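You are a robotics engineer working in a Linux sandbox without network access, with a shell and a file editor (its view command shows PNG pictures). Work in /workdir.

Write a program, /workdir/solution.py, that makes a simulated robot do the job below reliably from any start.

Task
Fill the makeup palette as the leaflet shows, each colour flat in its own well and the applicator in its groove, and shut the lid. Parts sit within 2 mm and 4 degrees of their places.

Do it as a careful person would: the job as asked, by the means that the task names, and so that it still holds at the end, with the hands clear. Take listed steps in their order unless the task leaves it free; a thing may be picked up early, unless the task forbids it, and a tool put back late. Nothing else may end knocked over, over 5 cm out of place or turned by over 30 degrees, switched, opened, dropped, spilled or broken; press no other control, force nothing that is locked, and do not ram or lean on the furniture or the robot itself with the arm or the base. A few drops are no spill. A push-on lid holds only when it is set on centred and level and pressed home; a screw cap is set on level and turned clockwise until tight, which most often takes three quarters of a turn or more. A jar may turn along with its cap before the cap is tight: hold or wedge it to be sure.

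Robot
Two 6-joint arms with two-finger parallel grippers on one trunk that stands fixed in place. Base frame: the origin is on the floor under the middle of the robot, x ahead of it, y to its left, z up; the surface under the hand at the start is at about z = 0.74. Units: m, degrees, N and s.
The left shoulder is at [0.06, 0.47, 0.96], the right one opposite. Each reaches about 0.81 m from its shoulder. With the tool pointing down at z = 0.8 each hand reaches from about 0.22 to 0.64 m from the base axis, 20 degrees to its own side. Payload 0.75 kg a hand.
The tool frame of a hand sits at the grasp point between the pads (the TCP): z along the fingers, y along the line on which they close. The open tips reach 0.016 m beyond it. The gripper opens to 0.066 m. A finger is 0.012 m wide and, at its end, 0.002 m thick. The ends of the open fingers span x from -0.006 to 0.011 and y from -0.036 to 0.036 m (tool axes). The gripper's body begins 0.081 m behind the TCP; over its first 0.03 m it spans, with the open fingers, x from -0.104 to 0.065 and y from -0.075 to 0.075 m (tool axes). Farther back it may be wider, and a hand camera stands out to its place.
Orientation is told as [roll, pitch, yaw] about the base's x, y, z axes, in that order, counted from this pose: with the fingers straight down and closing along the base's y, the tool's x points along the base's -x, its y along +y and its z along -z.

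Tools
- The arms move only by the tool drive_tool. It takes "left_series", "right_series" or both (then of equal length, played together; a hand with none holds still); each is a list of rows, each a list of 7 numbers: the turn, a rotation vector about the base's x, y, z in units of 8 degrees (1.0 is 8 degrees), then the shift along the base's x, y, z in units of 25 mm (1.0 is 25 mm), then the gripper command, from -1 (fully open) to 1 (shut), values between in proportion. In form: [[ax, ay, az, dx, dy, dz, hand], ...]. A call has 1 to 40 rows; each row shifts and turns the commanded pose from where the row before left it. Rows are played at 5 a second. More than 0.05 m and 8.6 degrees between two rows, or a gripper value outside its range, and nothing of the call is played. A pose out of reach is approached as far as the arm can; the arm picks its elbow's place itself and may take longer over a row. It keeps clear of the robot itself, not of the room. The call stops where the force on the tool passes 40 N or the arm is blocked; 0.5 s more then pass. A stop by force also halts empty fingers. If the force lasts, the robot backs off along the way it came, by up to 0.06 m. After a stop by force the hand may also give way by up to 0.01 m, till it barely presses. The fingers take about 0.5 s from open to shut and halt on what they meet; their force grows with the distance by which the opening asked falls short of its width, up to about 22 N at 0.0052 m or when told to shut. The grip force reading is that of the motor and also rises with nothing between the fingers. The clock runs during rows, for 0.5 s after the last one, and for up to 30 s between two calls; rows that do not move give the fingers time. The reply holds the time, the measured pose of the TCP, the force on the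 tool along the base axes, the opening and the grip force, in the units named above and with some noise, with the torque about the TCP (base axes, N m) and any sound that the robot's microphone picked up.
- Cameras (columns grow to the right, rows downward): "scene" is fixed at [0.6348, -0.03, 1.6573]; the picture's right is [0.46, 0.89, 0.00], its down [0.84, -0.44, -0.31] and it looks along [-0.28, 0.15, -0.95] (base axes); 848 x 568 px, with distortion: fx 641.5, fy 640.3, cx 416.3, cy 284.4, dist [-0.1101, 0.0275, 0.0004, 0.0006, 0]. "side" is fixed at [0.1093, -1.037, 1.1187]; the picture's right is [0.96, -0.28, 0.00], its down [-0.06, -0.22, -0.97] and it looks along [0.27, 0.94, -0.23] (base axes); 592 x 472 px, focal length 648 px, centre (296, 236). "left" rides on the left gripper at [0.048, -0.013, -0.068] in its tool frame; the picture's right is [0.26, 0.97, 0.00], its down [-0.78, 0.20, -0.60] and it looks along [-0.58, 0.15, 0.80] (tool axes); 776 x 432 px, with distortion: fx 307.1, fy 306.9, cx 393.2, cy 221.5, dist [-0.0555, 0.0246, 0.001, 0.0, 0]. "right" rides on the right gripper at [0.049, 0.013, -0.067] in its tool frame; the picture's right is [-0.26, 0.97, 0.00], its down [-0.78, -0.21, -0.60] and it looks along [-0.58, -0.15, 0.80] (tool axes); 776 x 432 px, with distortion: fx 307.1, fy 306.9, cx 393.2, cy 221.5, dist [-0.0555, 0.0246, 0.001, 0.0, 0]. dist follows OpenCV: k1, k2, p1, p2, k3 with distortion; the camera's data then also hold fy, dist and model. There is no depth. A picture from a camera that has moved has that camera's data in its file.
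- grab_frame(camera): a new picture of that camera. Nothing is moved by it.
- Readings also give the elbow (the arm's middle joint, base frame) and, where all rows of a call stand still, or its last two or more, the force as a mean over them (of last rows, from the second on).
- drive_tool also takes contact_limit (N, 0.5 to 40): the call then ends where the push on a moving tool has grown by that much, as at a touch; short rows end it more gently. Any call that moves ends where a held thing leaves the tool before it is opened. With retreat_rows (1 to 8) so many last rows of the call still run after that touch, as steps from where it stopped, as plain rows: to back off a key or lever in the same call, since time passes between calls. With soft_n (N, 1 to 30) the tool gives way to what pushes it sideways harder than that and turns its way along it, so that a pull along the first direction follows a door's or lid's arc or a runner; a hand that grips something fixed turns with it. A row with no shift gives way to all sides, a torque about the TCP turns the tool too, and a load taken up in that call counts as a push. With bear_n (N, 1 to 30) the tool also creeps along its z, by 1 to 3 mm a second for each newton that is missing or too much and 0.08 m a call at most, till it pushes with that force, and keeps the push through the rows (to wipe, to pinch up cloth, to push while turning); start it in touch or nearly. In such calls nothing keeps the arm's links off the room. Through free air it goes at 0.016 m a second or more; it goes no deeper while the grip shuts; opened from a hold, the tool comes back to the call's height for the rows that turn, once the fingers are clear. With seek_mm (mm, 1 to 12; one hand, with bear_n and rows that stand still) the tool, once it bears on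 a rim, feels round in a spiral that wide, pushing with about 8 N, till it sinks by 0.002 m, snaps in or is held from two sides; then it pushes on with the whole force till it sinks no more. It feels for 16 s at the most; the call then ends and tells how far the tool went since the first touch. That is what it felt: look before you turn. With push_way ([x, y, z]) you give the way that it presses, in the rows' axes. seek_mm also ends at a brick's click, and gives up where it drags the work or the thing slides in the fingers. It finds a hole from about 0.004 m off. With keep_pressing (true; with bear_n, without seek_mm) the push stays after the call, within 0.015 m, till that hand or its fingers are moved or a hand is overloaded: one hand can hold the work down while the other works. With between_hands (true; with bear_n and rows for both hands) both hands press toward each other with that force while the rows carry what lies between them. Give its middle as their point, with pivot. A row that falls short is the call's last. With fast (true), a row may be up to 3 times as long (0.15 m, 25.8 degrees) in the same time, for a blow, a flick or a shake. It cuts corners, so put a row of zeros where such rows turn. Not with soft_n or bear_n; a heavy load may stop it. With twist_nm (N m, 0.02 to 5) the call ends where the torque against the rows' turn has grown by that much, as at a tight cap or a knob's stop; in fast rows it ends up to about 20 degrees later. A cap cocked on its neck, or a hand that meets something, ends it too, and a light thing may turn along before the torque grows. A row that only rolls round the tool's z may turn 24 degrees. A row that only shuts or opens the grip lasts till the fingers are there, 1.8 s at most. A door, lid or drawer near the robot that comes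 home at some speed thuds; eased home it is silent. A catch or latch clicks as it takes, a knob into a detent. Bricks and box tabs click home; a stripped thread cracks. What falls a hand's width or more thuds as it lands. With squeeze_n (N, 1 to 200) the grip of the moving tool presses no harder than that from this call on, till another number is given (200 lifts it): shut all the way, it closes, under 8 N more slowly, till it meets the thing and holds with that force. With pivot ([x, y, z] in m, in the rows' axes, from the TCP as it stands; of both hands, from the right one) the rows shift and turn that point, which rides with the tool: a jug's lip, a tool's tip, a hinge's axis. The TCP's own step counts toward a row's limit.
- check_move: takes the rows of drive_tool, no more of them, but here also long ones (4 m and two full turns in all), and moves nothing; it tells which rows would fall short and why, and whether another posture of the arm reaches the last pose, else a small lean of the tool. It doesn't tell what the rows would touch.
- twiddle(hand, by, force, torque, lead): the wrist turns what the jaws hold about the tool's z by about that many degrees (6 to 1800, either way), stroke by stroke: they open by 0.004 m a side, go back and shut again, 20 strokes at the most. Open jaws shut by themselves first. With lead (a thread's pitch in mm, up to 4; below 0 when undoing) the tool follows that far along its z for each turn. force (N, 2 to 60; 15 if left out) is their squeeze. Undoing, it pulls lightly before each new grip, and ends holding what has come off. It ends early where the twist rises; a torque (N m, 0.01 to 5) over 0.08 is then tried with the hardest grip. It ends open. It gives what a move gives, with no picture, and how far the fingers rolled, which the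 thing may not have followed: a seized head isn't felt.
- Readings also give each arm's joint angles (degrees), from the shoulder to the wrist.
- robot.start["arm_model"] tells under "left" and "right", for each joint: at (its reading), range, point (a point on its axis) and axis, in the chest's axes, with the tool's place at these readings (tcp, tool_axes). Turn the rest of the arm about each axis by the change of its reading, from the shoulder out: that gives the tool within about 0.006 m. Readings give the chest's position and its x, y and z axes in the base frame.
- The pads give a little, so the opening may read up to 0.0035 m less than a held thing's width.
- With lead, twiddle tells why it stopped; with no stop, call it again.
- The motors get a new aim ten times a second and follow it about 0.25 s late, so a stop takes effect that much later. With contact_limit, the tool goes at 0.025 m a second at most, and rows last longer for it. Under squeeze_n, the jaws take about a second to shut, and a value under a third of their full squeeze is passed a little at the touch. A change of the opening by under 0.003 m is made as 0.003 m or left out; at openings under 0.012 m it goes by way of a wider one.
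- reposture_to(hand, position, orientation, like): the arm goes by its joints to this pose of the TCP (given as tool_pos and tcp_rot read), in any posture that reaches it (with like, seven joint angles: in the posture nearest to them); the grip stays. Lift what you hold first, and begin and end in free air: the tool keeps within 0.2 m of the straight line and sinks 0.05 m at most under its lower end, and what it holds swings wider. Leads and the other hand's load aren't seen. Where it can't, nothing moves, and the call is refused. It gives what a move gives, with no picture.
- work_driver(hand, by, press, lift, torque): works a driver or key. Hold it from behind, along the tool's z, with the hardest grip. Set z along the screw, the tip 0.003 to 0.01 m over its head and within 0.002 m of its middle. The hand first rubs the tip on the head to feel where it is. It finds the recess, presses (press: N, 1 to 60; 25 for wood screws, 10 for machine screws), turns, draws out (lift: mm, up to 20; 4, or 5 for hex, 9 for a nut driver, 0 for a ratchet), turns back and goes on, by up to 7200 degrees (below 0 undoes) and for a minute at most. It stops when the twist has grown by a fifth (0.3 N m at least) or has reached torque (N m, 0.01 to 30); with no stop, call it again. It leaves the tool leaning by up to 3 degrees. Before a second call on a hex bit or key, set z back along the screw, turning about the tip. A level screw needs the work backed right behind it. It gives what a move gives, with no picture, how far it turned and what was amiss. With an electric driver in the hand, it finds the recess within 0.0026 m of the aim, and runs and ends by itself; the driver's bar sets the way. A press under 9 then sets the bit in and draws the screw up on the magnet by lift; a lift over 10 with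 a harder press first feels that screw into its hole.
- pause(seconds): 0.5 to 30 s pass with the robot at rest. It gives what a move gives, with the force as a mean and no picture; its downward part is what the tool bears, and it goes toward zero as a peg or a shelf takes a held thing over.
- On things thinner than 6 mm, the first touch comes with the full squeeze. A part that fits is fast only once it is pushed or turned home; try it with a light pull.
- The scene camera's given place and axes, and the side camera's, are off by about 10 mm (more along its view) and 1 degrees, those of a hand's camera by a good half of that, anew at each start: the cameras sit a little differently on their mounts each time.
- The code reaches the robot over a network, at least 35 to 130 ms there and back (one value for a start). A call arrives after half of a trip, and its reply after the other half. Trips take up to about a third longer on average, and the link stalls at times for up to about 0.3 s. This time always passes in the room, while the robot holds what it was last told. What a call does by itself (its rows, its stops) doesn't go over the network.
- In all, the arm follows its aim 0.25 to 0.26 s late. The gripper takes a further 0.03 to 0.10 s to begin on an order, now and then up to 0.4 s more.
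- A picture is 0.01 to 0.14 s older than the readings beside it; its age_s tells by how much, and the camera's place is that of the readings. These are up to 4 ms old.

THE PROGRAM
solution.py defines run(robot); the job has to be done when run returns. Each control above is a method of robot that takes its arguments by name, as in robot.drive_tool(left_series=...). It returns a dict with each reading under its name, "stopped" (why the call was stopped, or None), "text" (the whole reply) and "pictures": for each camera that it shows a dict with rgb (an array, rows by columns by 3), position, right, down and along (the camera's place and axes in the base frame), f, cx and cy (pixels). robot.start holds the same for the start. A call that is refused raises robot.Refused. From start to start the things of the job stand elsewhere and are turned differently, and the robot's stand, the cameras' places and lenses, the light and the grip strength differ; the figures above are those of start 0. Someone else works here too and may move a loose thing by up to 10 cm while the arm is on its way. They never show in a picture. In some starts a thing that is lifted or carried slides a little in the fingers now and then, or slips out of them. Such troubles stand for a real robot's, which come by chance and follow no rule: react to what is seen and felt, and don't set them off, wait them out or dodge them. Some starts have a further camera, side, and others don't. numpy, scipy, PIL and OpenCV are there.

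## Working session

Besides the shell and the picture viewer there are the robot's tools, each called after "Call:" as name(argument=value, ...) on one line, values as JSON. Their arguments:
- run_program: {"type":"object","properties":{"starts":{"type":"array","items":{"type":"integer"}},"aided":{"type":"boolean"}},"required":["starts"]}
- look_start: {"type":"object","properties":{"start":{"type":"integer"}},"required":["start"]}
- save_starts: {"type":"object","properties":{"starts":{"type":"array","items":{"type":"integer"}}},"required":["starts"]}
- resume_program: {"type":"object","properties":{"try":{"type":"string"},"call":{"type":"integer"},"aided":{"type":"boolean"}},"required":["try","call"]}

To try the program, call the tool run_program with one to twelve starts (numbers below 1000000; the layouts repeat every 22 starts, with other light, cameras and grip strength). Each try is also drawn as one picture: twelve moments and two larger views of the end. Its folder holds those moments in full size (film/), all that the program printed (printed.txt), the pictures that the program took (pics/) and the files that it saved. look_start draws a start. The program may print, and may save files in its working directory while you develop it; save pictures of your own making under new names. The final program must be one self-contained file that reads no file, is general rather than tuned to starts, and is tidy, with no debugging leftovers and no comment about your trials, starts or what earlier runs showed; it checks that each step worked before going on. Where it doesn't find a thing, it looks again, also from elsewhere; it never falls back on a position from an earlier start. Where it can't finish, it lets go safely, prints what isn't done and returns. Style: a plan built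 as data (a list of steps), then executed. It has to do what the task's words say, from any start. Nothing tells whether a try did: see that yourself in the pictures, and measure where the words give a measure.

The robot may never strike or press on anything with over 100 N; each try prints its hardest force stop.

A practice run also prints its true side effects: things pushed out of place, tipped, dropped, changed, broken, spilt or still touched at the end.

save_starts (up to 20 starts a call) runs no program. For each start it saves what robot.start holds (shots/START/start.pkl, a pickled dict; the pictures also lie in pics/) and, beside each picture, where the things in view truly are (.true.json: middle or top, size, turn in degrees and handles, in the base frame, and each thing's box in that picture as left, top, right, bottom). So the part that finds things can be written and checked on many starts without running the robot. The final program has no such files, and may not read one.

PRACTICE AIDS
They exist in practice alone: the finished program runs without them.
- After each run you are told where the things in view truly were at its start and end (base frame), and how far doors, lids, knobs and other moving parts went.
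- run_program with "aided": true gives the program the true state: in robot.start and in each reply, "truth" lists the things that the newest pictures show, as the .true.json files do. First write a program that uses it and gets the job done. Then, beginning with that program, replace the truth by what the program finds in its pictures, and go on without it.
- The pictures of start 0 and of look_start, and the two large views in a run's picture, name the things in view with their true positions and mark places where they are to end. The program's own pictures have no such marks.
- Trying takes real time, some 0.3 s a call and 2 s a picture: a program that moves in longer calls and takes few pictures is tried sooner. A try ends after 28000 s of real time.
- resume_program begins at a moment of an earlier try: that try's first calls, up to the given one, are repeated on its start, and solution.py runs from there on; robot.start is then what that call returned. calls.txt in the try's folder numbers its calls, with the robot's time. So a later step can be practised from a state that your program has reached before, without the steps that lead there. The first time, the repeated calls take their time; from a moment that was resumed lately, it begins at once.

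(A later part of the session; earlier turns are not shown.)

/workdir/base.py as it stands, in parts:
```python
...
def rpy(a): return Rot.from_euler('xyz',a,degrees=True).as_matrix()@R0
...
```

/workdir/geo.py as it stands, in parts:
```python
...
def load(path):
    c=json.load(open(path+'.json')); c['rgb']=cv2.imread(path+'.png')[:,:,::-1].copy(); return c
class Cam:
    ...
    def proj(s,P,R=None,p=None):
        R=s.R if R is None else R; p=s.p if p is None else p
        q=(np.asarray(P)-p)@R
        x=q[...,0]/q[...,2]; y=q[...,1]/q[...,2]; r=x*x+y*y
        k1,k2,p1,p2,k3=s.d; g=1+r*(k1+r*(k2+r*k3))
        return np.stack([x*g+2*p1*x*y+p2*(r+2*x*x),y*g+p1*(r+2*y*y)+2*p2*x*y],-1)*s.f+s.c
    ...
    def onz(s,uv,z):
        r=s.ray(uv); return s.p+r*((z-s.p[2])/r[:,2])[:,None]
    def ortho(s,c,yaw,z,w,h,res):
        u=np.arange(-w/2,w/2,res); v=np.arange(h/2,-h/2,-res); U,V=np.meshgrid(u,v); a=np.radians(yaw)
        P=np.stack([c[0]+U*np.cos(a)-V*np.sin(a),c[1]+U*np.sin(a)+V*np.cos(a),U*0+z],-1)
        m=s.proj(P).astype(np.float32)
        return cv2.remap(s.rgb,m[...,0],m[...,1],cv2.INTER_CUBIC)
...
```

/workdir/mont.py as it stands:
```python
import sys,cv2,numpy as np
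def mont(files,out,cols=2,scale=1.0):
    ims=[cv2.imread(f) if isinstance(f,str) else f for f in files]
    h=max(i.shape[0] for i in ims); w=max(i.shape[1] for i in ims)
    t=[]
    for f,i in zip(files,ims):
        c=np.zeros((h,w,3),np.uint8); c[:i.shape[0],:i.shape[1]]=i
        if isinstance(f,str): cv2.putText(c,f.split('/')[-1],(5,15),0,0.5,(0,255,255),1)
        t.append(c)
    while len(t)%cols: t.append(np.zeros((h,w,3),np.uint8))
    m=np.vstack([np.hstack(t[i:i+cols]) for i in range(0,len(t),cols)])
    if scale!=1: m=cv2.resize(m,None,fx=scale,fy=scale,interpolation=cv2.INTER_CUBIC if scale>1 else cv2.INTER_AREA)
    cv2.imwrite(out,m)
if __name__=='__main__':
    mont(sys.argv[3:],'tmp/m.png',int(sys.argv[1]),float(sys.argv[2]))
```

View /workdir/runs/007_start12/film.png

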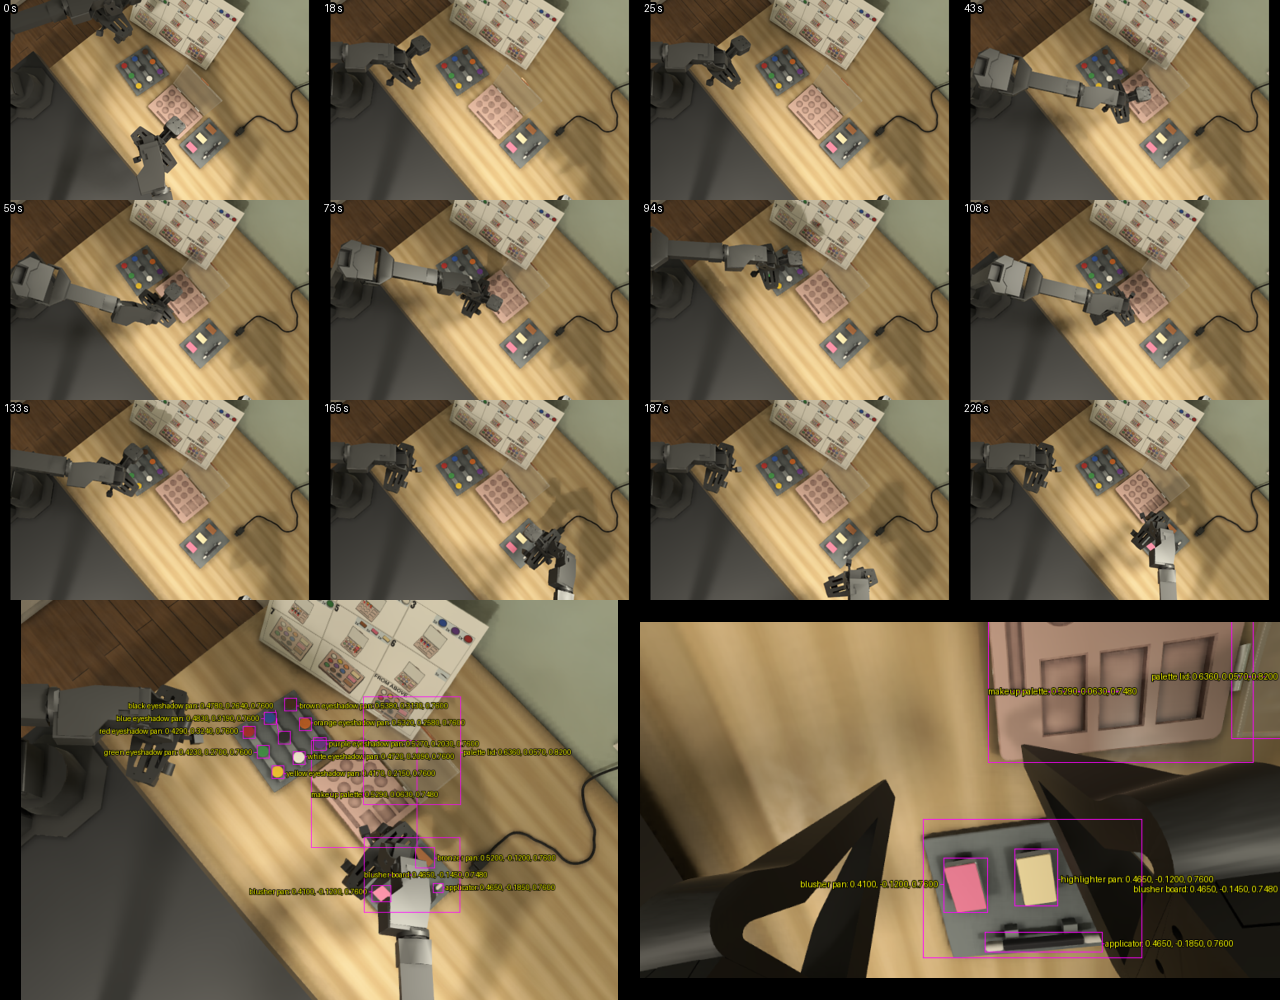

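```bash
cd /workdir; P=runs/007_start0/pics; ls $P | tr '\n' ' ' | sed 's/[0-9a-z_]*json//g'; python3 -c "
import pickle
L=pickle.load(open('runs/007_start0/log.pkl','rb'))
for i,d in enumerate(L[:30]):
    print(i,d['tag'],d.get('left_width'),d.get('right_width'))
" | tr '\n' ';'; python3 - <<'EOF'
import pickle,cv2,numpy as np
from mont import mont
L=pickle.load(open('/workdir/runs/007_start0/log.pkl','rb'))
ims=[np.clip(255*(list(d['pictures'].values())[0]['rgb'][:,:,::-1]/255.)**.6,0,255).astype(np.uint8) for d in L if d['tag']=='finger']
mont([ims[i] for i in (0,6,2,8,3,9,5,11)],'/workdir/tmp/m.png',2)
EOF
```

```text
000_left. 000_left.png 000_right. 000_right.png 000_scene. 000_scene.png 000_side. 000_side.png 005_left. 005_left.png 007_left. 007_left.png 009_left. 009_left.png 012_left. 012_left.png 014_left. 014_left.png 016_left. 016_left.png 018_right. 018_right.png 021_right. 021_right.png 023_right. 023_right.png 025_right. 025_right.png 027_right. 027_right.png 030_right. 030_right.png 031_scene. 031_scene.png 034_left. 034_left.png 039_left. 039_left.png 044_left. 044_left.png 049_left. 049_left.png 055_left. 055_left.png 059_left. 059_left.png 064_left. 064_left.png 069_left. 069_left.png 074_left. 074_left.png 085_left. 085_left.png 090_left. 090_left.png 094_left. 094_left.png 099_left. 099_left.png 104_left. 104_left.png 108_left. 108_left.png 117_right. 117_right.png 121_right. 121_right.png 126_right. 126_right.png 130_right. 130_right.png 135_right. 135_right.png 139_right. 139_right.png 146_right. 146_right.png 155_right. 155_right.png 159_right. 159_right.png 165_right. 165_right.png 169_right. 169_right.png 0  0.0659 0.0659;1  0.0659 0.0659;2  0.0659 0.0659;3 finger None None;4  0.05 0.0659;5 finger None None;6  0.0329 0.0659;7 finger None None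;8  0.023 0.0659;9 finger None None;10  0.01 0.0659;11 finger None None;12  0.0 0.0659;13 finger None None;14  0.0 0.0659;15 finger None None;16  0.0 0.05;17 finger None None;18  0.0 0.0329;19 finger None None;20  0.0 0.023;21 finger None None;22  0.0 0.01;23 finger None None;24  0.0 0.0;25 finger None None;26 scene None None;27  0.0429 0.0;28  0.0429 0.0;29 left -30 0 None None;
```

View /workdir/tmp/m.png

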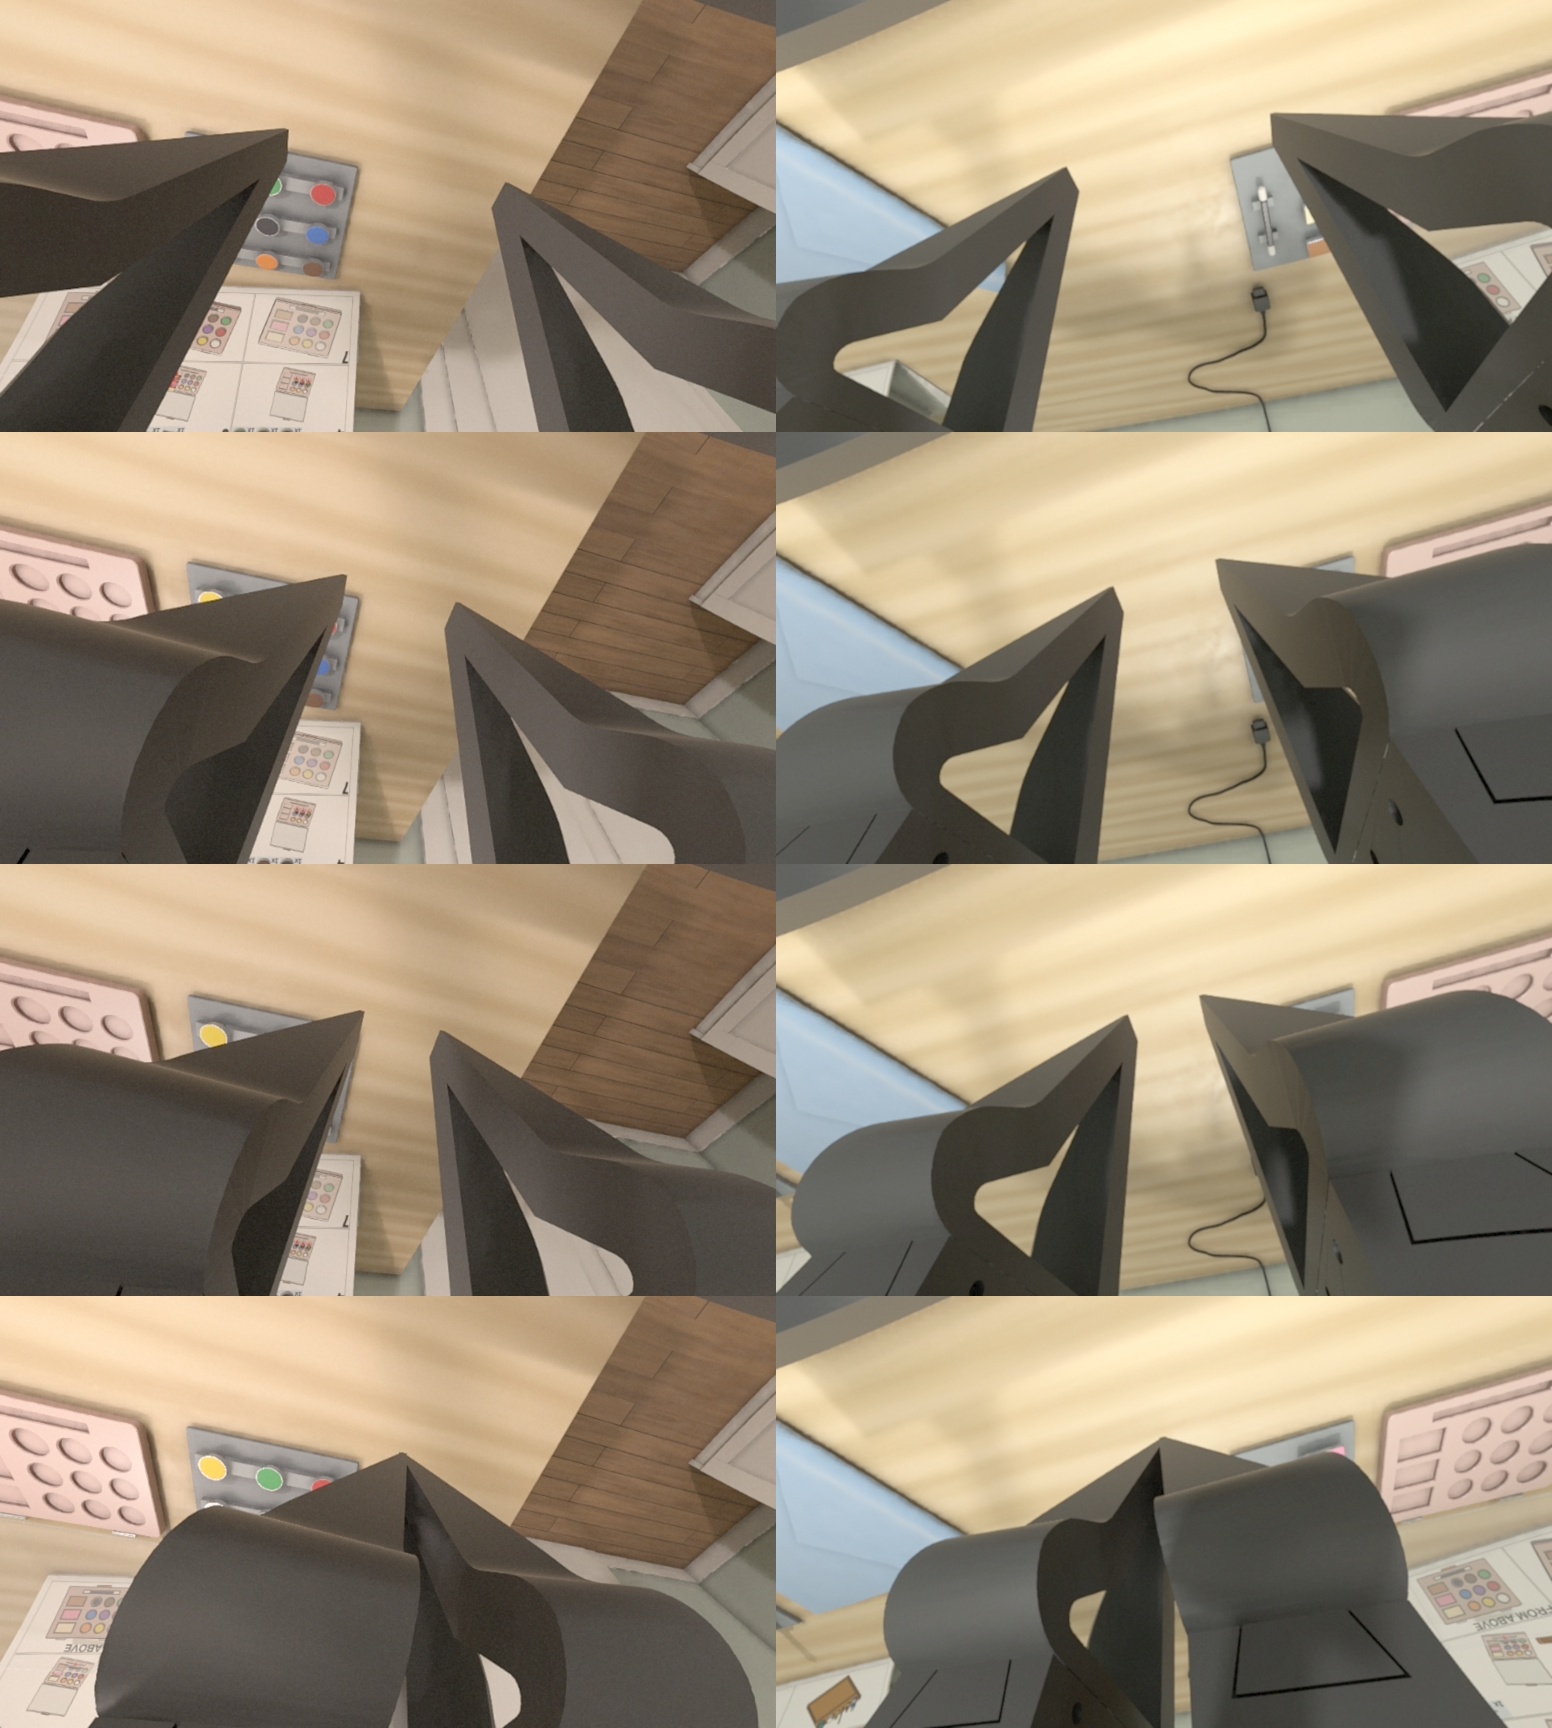

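```bash
cd /workdir; python3 - <<'EOF'
import pickle,cv2,numpy as np
from geo import *
from base import rpy
from mont import mont
L=pickle.load(open('/workdir/runs/007_start0/log.pkl','rb'))
def toolcam(d,prev,h):
    c=Cam(d['pictures'][h]); R=rpy(prev[h+'_tcp_rot']); p=np.array(prev[h+'_tool_pos'])
    c.p=R.T@(c.p-p); c.R=R.T@c.R; return c
for i,h in ((3,'left'),(5,'left'),(15,'right'),(17,'right')):
    c=toolcam(L[i],L[i-1],h); print(h,c.p.round(4),c.R.T.round(4).tolist())
cl=toolcam(L[3],L[2],'left'); cr=toolcam(L[15],L[14],'right')
def tri(c,obs,side):
    f=lambda x:np.concatenate([c.proj(x+[0,side*w/2,0])-uv for w,uv in obs])
    r=least_squares(f,[0,0,0.0],x_scale=.01); x=r.x*1e3; return x.round(1),np.abs(r.fun).max().round(1)
print('L- near',tri(cl,[(.066,(288,129)),(.033,(346.5,143.5)),(.023,(363,148)),(0,(404,157))],-1))
print('L+ near',tri(cl,[(.066,(505.5,183)),(.033,(457,170)),(.023,(442,166)),(0,(404,157))],1))
print('L+ far',tri(cl,[(.066,(492,207)),(.033,(445,195)),(.023,(430,192))],1))
print('L+ hole',tri(cl,[(.066,(520,234)),(.033,(466,223)),(.023,(448,219))],1))
print('L+ knee in',tri(cl,[(.066,(652,367)),(.033,(565,356)),(.023,(536,351))],1))
print('R- near',tri(cr,[(.066,(291,167)),(.033,(337,155)),(.023,(352,151)),(0,(387,141))],-1))
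print('R+ near',tri(cr,[(.066,(495,113)),(.033,(440,127)),(.023,(424,131)),(0,(387,141))],1))
print('R- far',tri(cr,[(.066,(303,191)),(.033,(347,180)),(.023,(361,177))],-1))
print('R+ root',tri(cr,[(.066,(669,411)),(.033,(561,421)),(.023,(530,424))],1))
print('R bulge inner',tri(cr,[(0,(379,201)),(.023,(497,176)),(.033,(535,167))],1))
print('R bulge outer',tri(cr,[(0,(558,158)),(.023,(700,126))],1))
print('R- knee outer',tri(cr,[(.066,(145,266)),(.033,(232,245)),(.023,(258,240))],-1))
ims=[]
for i,h in ((3,'left'),(15,'right')):
    im=L[i]['pictures'][h]['rgb'][:,:,::-1]; im=(255*(im/255.)**.6).astype(np.uint8)
    for x in (240,450): ims.append(cv2.resize(im[100:230,x:x+100],None,fx=4,fy=4,interpolation=cv2.INTER_CUBIC))
mont(ims,'tmp/m.png',4)
EOF
```

```text
left [ 0.0477 -0.0124 -0.0679] [[0.2547, 0.967, -0.0001], [-0.7751, 0.2041, -0.598], [-0.5782, 0.1524, 0.8015]]
left [ 0.0476 -0.0125 -0.0683] [[0.2555, 0.9668, -0.0], [-0.7755, 0.2049, -0.5972], [-0.5774, 0.1526, 0.8021]]
right [ 0.0491  0.0135 -0.0672] [[-0.2569, 0.9664, -0.0004], [-0.7752, -0.2064, -0.597], [-0.5771, -0.153, 0.8022]]
right [ 0.0491  0.0136 -0.0672] [[-0.257, 0.9664, -0.0002], [-0.7753, -0.2063, -0.5969], [-0.5769, -0.1533, 0.8023]]
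L- near (array([11.7,  0. , 14.1]), np.float64(1.1))
L+ near (array([11.1,  0.6, 15.7]), np.float64(0.7))
L+ far (array([ 1.9,  0.1, 15.2]), np.float64(0.5))
L+ hole (array([ 4.5,  2.7, -1.6]), np.float64(0.6))
L+ knee in (array([ 11.7,   7.9, -43.1]), np.float64(0.9))
R- near (array([13.8,  2.1, 24.3]), np.float64(0.9))
R+ near (array([14.6,  2.4, 23.4]), np.float64(0.6))
R- far (array([ 3.6,  1.6, 25.5]), np.float64(0.2))
R+ root (array([-13.1,   9.6, -46.9]), np.float64(0.9))
R bulge inner (array([ 32.1,   7.7, -39.5]), np.float64(7.2))
R bulge outer (array([ 34.4,  24.6, -42.5]), np.float64(0.2))
R- knee outer (array([ 25.4,  -2.5, -31.5]), np.float64(1.2))
```

View /workdir/tmp/m.png

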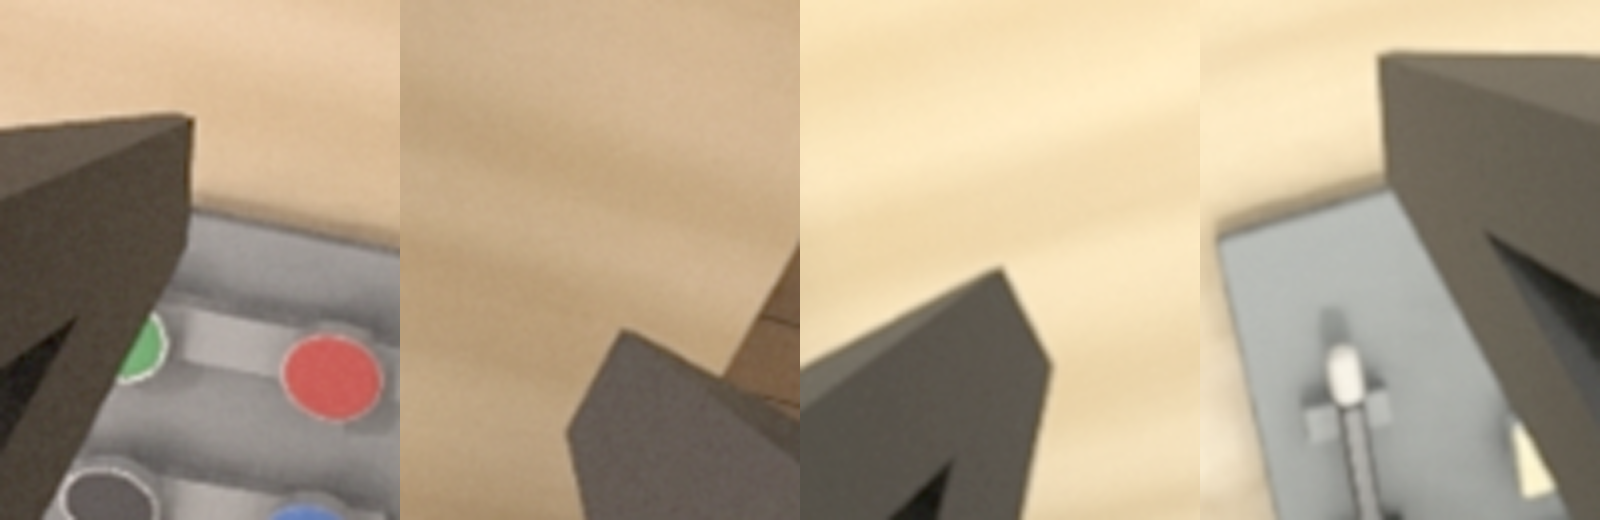

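```bash
cd /workdir; cat > colstat.py <<'EOF'
from geo import *
import glob,os
from collections import defaultdict
S=defaultdict(list); tiles=[]
for st in sorted(int(x) for x in os.listdir('shots')):
    c=Cam(load(f'shots/{st}/pics/000_scene'))
    T=json.load(open(f'shots/{st}/pics/000_scene.true.json'))['things']
    P=[];uv=[];N=[]
    for t in T:
        if 'pan' in t['name']:
            P.append(t['centre']); b=t['box']; uv.append([(b[0]+b[2])/2-.5,(b[1]+b[3])/2-.5]); N.append(t['name'].split()[0])
    P=np.array(P);uv=np.array(uv)
    err=(c.onz(uv,.76)-P)[:,:2].mean(0)*1e3
    o=c.ortho([.45,0],-90,.76,.9,.4,.002)
    wood=np.median(o[150:190,50:400].reshape(-1,3),0)
    row=[]
    for n,u in zip(N,uv):
        x,y=np.round(u).astype(int); col=np.median(c.rgb[y-2:y+3,x-2:x+3].reshape(-1,3),0); S[n].append(col)
    print(st,err.round(0),wood,len(N))
    tiles.append(o[:,:,::-1])
for n,v in S.items():
    v=np.array(v); print(n,np.median(v,0),np.percentile(v,10,axis=0).round(),np.percentile(v,90,axis=0).round())
from mont import mont
mont(tiles[:24],'tmp/m.png',4)
EOF
python3 colstat.py
```

```text
0 [-12. -10.] [206. 175. 130.] 12
1 [10.  8.] [254. 246. 191.] 12
2 [  9. -11.] [207. 171. 117.] 12
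3 [-8. -4.] [254. 248. 180.] 12
4 [3. 2.] [160.5 148.  126. ] 12Traceback (most recent call last):
  File "/workdir/colstat.py", line 11, in <module>
    P.append(t['centre']); b=t['box']; uv.append([(b[0]+b[2])/2-.5,(b[1]+b[3])/2-.5]); N.append(t['name'].split()[0])
                             ~^^^^^^^
KeyError: 'box'
```

View /workdir/tmp/m.png

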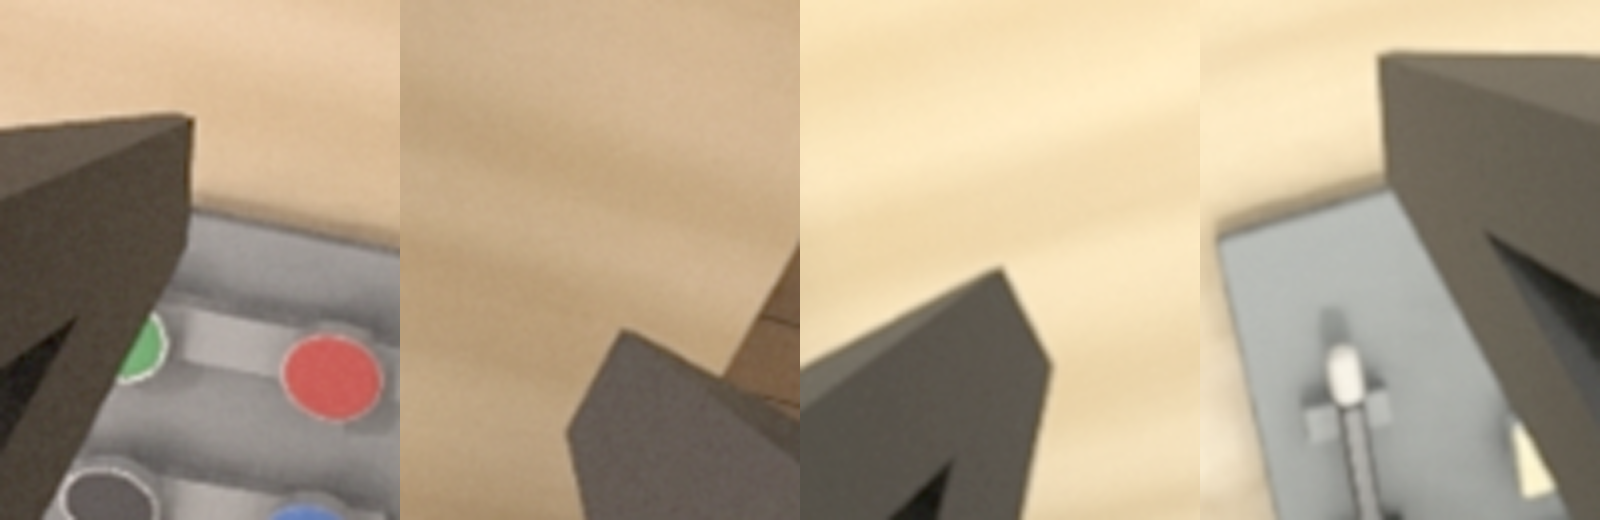

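```bash
cd /workdir; ls; cat base.py kin.py geo.py mont.py; ls runs
```

```text
base.py
colstat.py
e1.py
e2.py
e3.py
e4.py
geo.py
kin.py
mont.py
pics
runs
shots
solution.py
start0
tmp
import numpy as np, pickle, time
from scipy.spatial.transform import Rotation as Rot
R0=np.diag([-1.,1,-1])
def rpy(a): return Rot.from_euler('xyz',a,degrees=True).as_matrix()@R0
class H:
    def __init__(s,robot):
        s.r=robot; s.last=robot.start; s.log=[]
        s.cmd={h:(np.array(robot.start[h+'_tool_pos']),rpy(robot.start[h+'_tcp_rot'])) for h in('left','right')}
        s.g={'left':-1,'right':-1}
    def rec(s,tag,rep):
        s.last=rep
        d={k:v for k,v in rep.items()}
        d['tag']=tag; d['cmd']=dict(s.cmd); s.log.append(d)
    def rows(s,h,p,R,g=None,step=0.03,n=None):
        p0,Rr=s.cmd[h]
        if g is not None: s.g[h]=g
        dv=Rot.from_matrix(R@Rr.T).as_rotvec(degrees=True); dp=np.array(p)-p0
        n=n or int(max(1,np.ceil(np.linalg.norm(dp)/step),np.ceil(np.linalg.norm(dv)/8)))
        s.cmd[h]=(np.array(p,float),R)
        return [list(dv/8/n)+list(dp/.025/n)+[s.g[h]]]*n
    def go(s,h,p,a,g=None,tag='',step=0.03,**kw):
        R=rpy(a) if len(np.shape(a))==1 else a
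        rows=s.rows(h,p,R,g,step)
        t=time.time()
        rep=s.r.drive_tool(**{h+'_series':rows},**kw)
        s.rec(tag,rep)
        e=(np.array(rep[h+'_tool_pos'])-p)*1000
        er=Rot.from_matrix(rpy(rep[h+'_tcp_rot'])@R.T).as_rotvec(degrees=True)
        print(tag,h,'t',rep['time_s'],'cmd',np.round(p,4),'err',e.round(1),er.round(1),'F',rep[h+'_ft_force'],'w',rep[h+'_width'],rep[h+'_grip_force'],rep['stopped'],list(rep.get('pictures',{})),rep[h+'_joint angles'])
        return rep
    def look(s,c,tag=''):
        rep=s.r.grab_frame(camera=c); s.rec(tag,rep); return rep
    def save(s):
        pickle.dump(s.log,open('log.pkl','wb'))
import numpy as np
from scipy.spatial.transform import Rotation as Rot
SIDE={'left':-1.,'right':1.}
UP,FORE,HAND,BEND=np.hypot(.3,.06),.3,.1997,np.degrees(np.arctan2(.06,.3))
def Rz(a):
    c,s=np.cos(np.radians(a)),np.sin(np.radians(a)); return np.array([[c,-s,0],[s,c,0],[0,0,1]])
def Ry(a):
    c,s=np.cos(np.radians(a)),np.sin(np.radians(a)); return np.array([[c,0,s],[0,1,0],[-s,0,c]])
def shoulder(h): return np.array([.06,-.47*SIDE[h],.96])
def fk(h,q):
    s=SIDE[h]; A=Rz(s*q[0]); e=shoulder(h)+A@Ry(q[1]+BEND)[:,2]*UP
    B=A@Ry(q[1]+q[2]); R=B@Rz(s*q[3])@Ry(q[4])@Rz(s*q[5])
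    return e+B[:,2]*FORE+R[:,2]*HAND,R,e
def ik(h,p,R):
    s=SIDE[h]; w=p-R[:,2]*HAND-shoulder(h); d=np.linalg.norm(w)
    if d>UP+FORE: return None
    a=np.degrees(np.arctan2(w[1],w[0])); lean=np.degrees(np.arctan2(np.hypot(w[0],w[1]),w[2]))
    q2=lean-np.degrees(np.arccos((UP**2+d*d-FORE**2)/(2*UP*d)))-BEND
    q3=np.degrees(np.arccos((d*d-UP**2-FORE**2)/(2*UP*FORE)))+BEND
    W=(Rz(a)@Ry(q2+q3)).T@R
    return np.array([s*a,q2,q3,s*np.degrees(np.arctan2(W[1,2],W[0,2])),np.degrees(np.arccos(W[2,2])),s*np.degrees(np.arctan2(W[2,1],-W[2,0]))])
def six(q): return np.array(q)[[0,1,3,4,5,6]]
def jac(h,q):
    p,R,_=fk(h,q); J=np.zeros((6,6))
    for j in range(6):
        d=np.zeros(6); d[j]=1e-3; p2,R2,_=fk(h,q+d)
        J[:3,j]=(p2-p)/np.radians(1e-3); J[3:,j]=Rot.from_matrix(R2@R.T).as_rotvec()/np.radians(1e-3)
    return J
import numpy as np, cv2, json, pickle
from scipy.spatial.transform import Rotation as Rot
from scipy.optimize import least_squares
from scipy import ndimage as ndi
def load(path):
    c=json.load(open(path+'.json')); c['rgb']=cv2.imread(path+'.png')[:,:,::-1].copy(); return c
class Cam:
    def __init__(s,c):
        s.rgb=c['rgb']; s.f=np.array([c['f'],c.get('fy',c['f'])]); s.c=np.array([c['cx'],c['cy']],float)
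        s.d=np.array(c.get('dist',[0]*5),float)
        M=np.array([c['right'],c['down'],c['along']],float).T
        u,_,v=np.linalg.svd(M); s.R=u@v; s.p=np.array(c['position'],float)
    def proj(s,P,R=None,p=None):
        R=s.R if R is None else R; p=s.p if p is None else p
        q=(np.asarray(P)-p)@R
        x=q[...,0]/q[...,2]; y=q[...,1]/q[...,2]; r=x*x+y*y
        k1,k2,p1,p2,k3=s.d; g=1+r*(k1+r*(k2+r*k3))
        return np.stack([x*g+2*p1*x*y+p2*(r+2*x*x),y*g+p1*(r+2*y*y)+2*p2*x*y],-1)*s.f+s.c
    def ray(s,uv):
        K=np.array([[s.f[0],0,s.c[0]],[0,s.f[1],s.c[1]],[0,0,1]])
        n=cv2.undistortPointsIter(np.asarray(uv,float).reshape(-1,1,2),K,s.d,None,None,(3,30,1e-9)).reshape(-1,2)
        return np.c_[n,np.ones(len(n))]@s.R.T
    def onz(s,uv,z):
        r=s.ray(uv); return s.p+r*((z-s.p[2])/r[:,2])[:,None]
    def ortho(s,c,yaw,z,w,h,res):
        u=np.arange(-w/2,w/2,res); v=np.arange(h/2,-h/2,-res); U,V=np.meshgrid(u,v); a=np.radians(yaw)
        P=np.stack([c[0]+U*np.cos(a)-V*np.sin(a),c[1]+U*np.sin(a)+V*np.cos(a),U*0+z],-1)
        m=s.proj(P).astype(np.float32)
        return cv2.remap(s.rgb,m[...,0],m[...,1],cv2.INTER_CUBIC)
    def refine(s,P,uv):
        R,p=s.R.copy(),s.p.copy()
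        f=lambda x:(s.proj(P,Rot.from_rotvec(x[:3]).as_matrix()@R,p+x[3:])-uv).ravel()
        r=least_squares(f,np.zeros(6),x_scale=0.01)
        s.R=Rot.from_rotvec(r.x[:3]).as_matrix()@R; s.p=p+r.x[3:]
        return np.degrees(r.x[:3]).round(2),(r.x[3:]*1000).round(1),np.abs(r.fun).max().round(2)
import sys,cv2,numpy as np
def mont(files,out,cols=2,scale=1.0):
    ims=[cv2.imread(f) if isinstance(f,str) else f for f in files]
    h=max(i.shape[0] for i in ims); w=max(i.shape[1] for i in ims)
    t=[]
    for f,i in zip(files,ims):
        c=np.zeros((h,w,3),np.uint8); c[:i.shape[0],:i.shape[1]]=i
        if isinstance(f,str): cv2.putText(c,f.split('/')[-1],(5,15),0,0.5,(0,255,255),1)
        t.append(c)
    while len(t)%cols: t.append(np.zeros((h,w,3),np.uint8))
    m=np.vstack([np.hstack(t[i:i+cols]) for i in range(0,len(t),cols)])
    if scale!=1: m=cv2.resize(m,None,fx=scale,fy=scale,interpolation=cv2.INTER_CUBIC if scale>1 else cv2.INTER_AREA)
    cv2.imwrite(out,m)
if __name__=='__main__':
    mont(sys.argv[3:],'tmp/m.png',int(sys.argv[1]),float(sys.argv[2]))
003_start4
004_start0
005_start0
006_start0
007_start0
007_start12
007_start21
```

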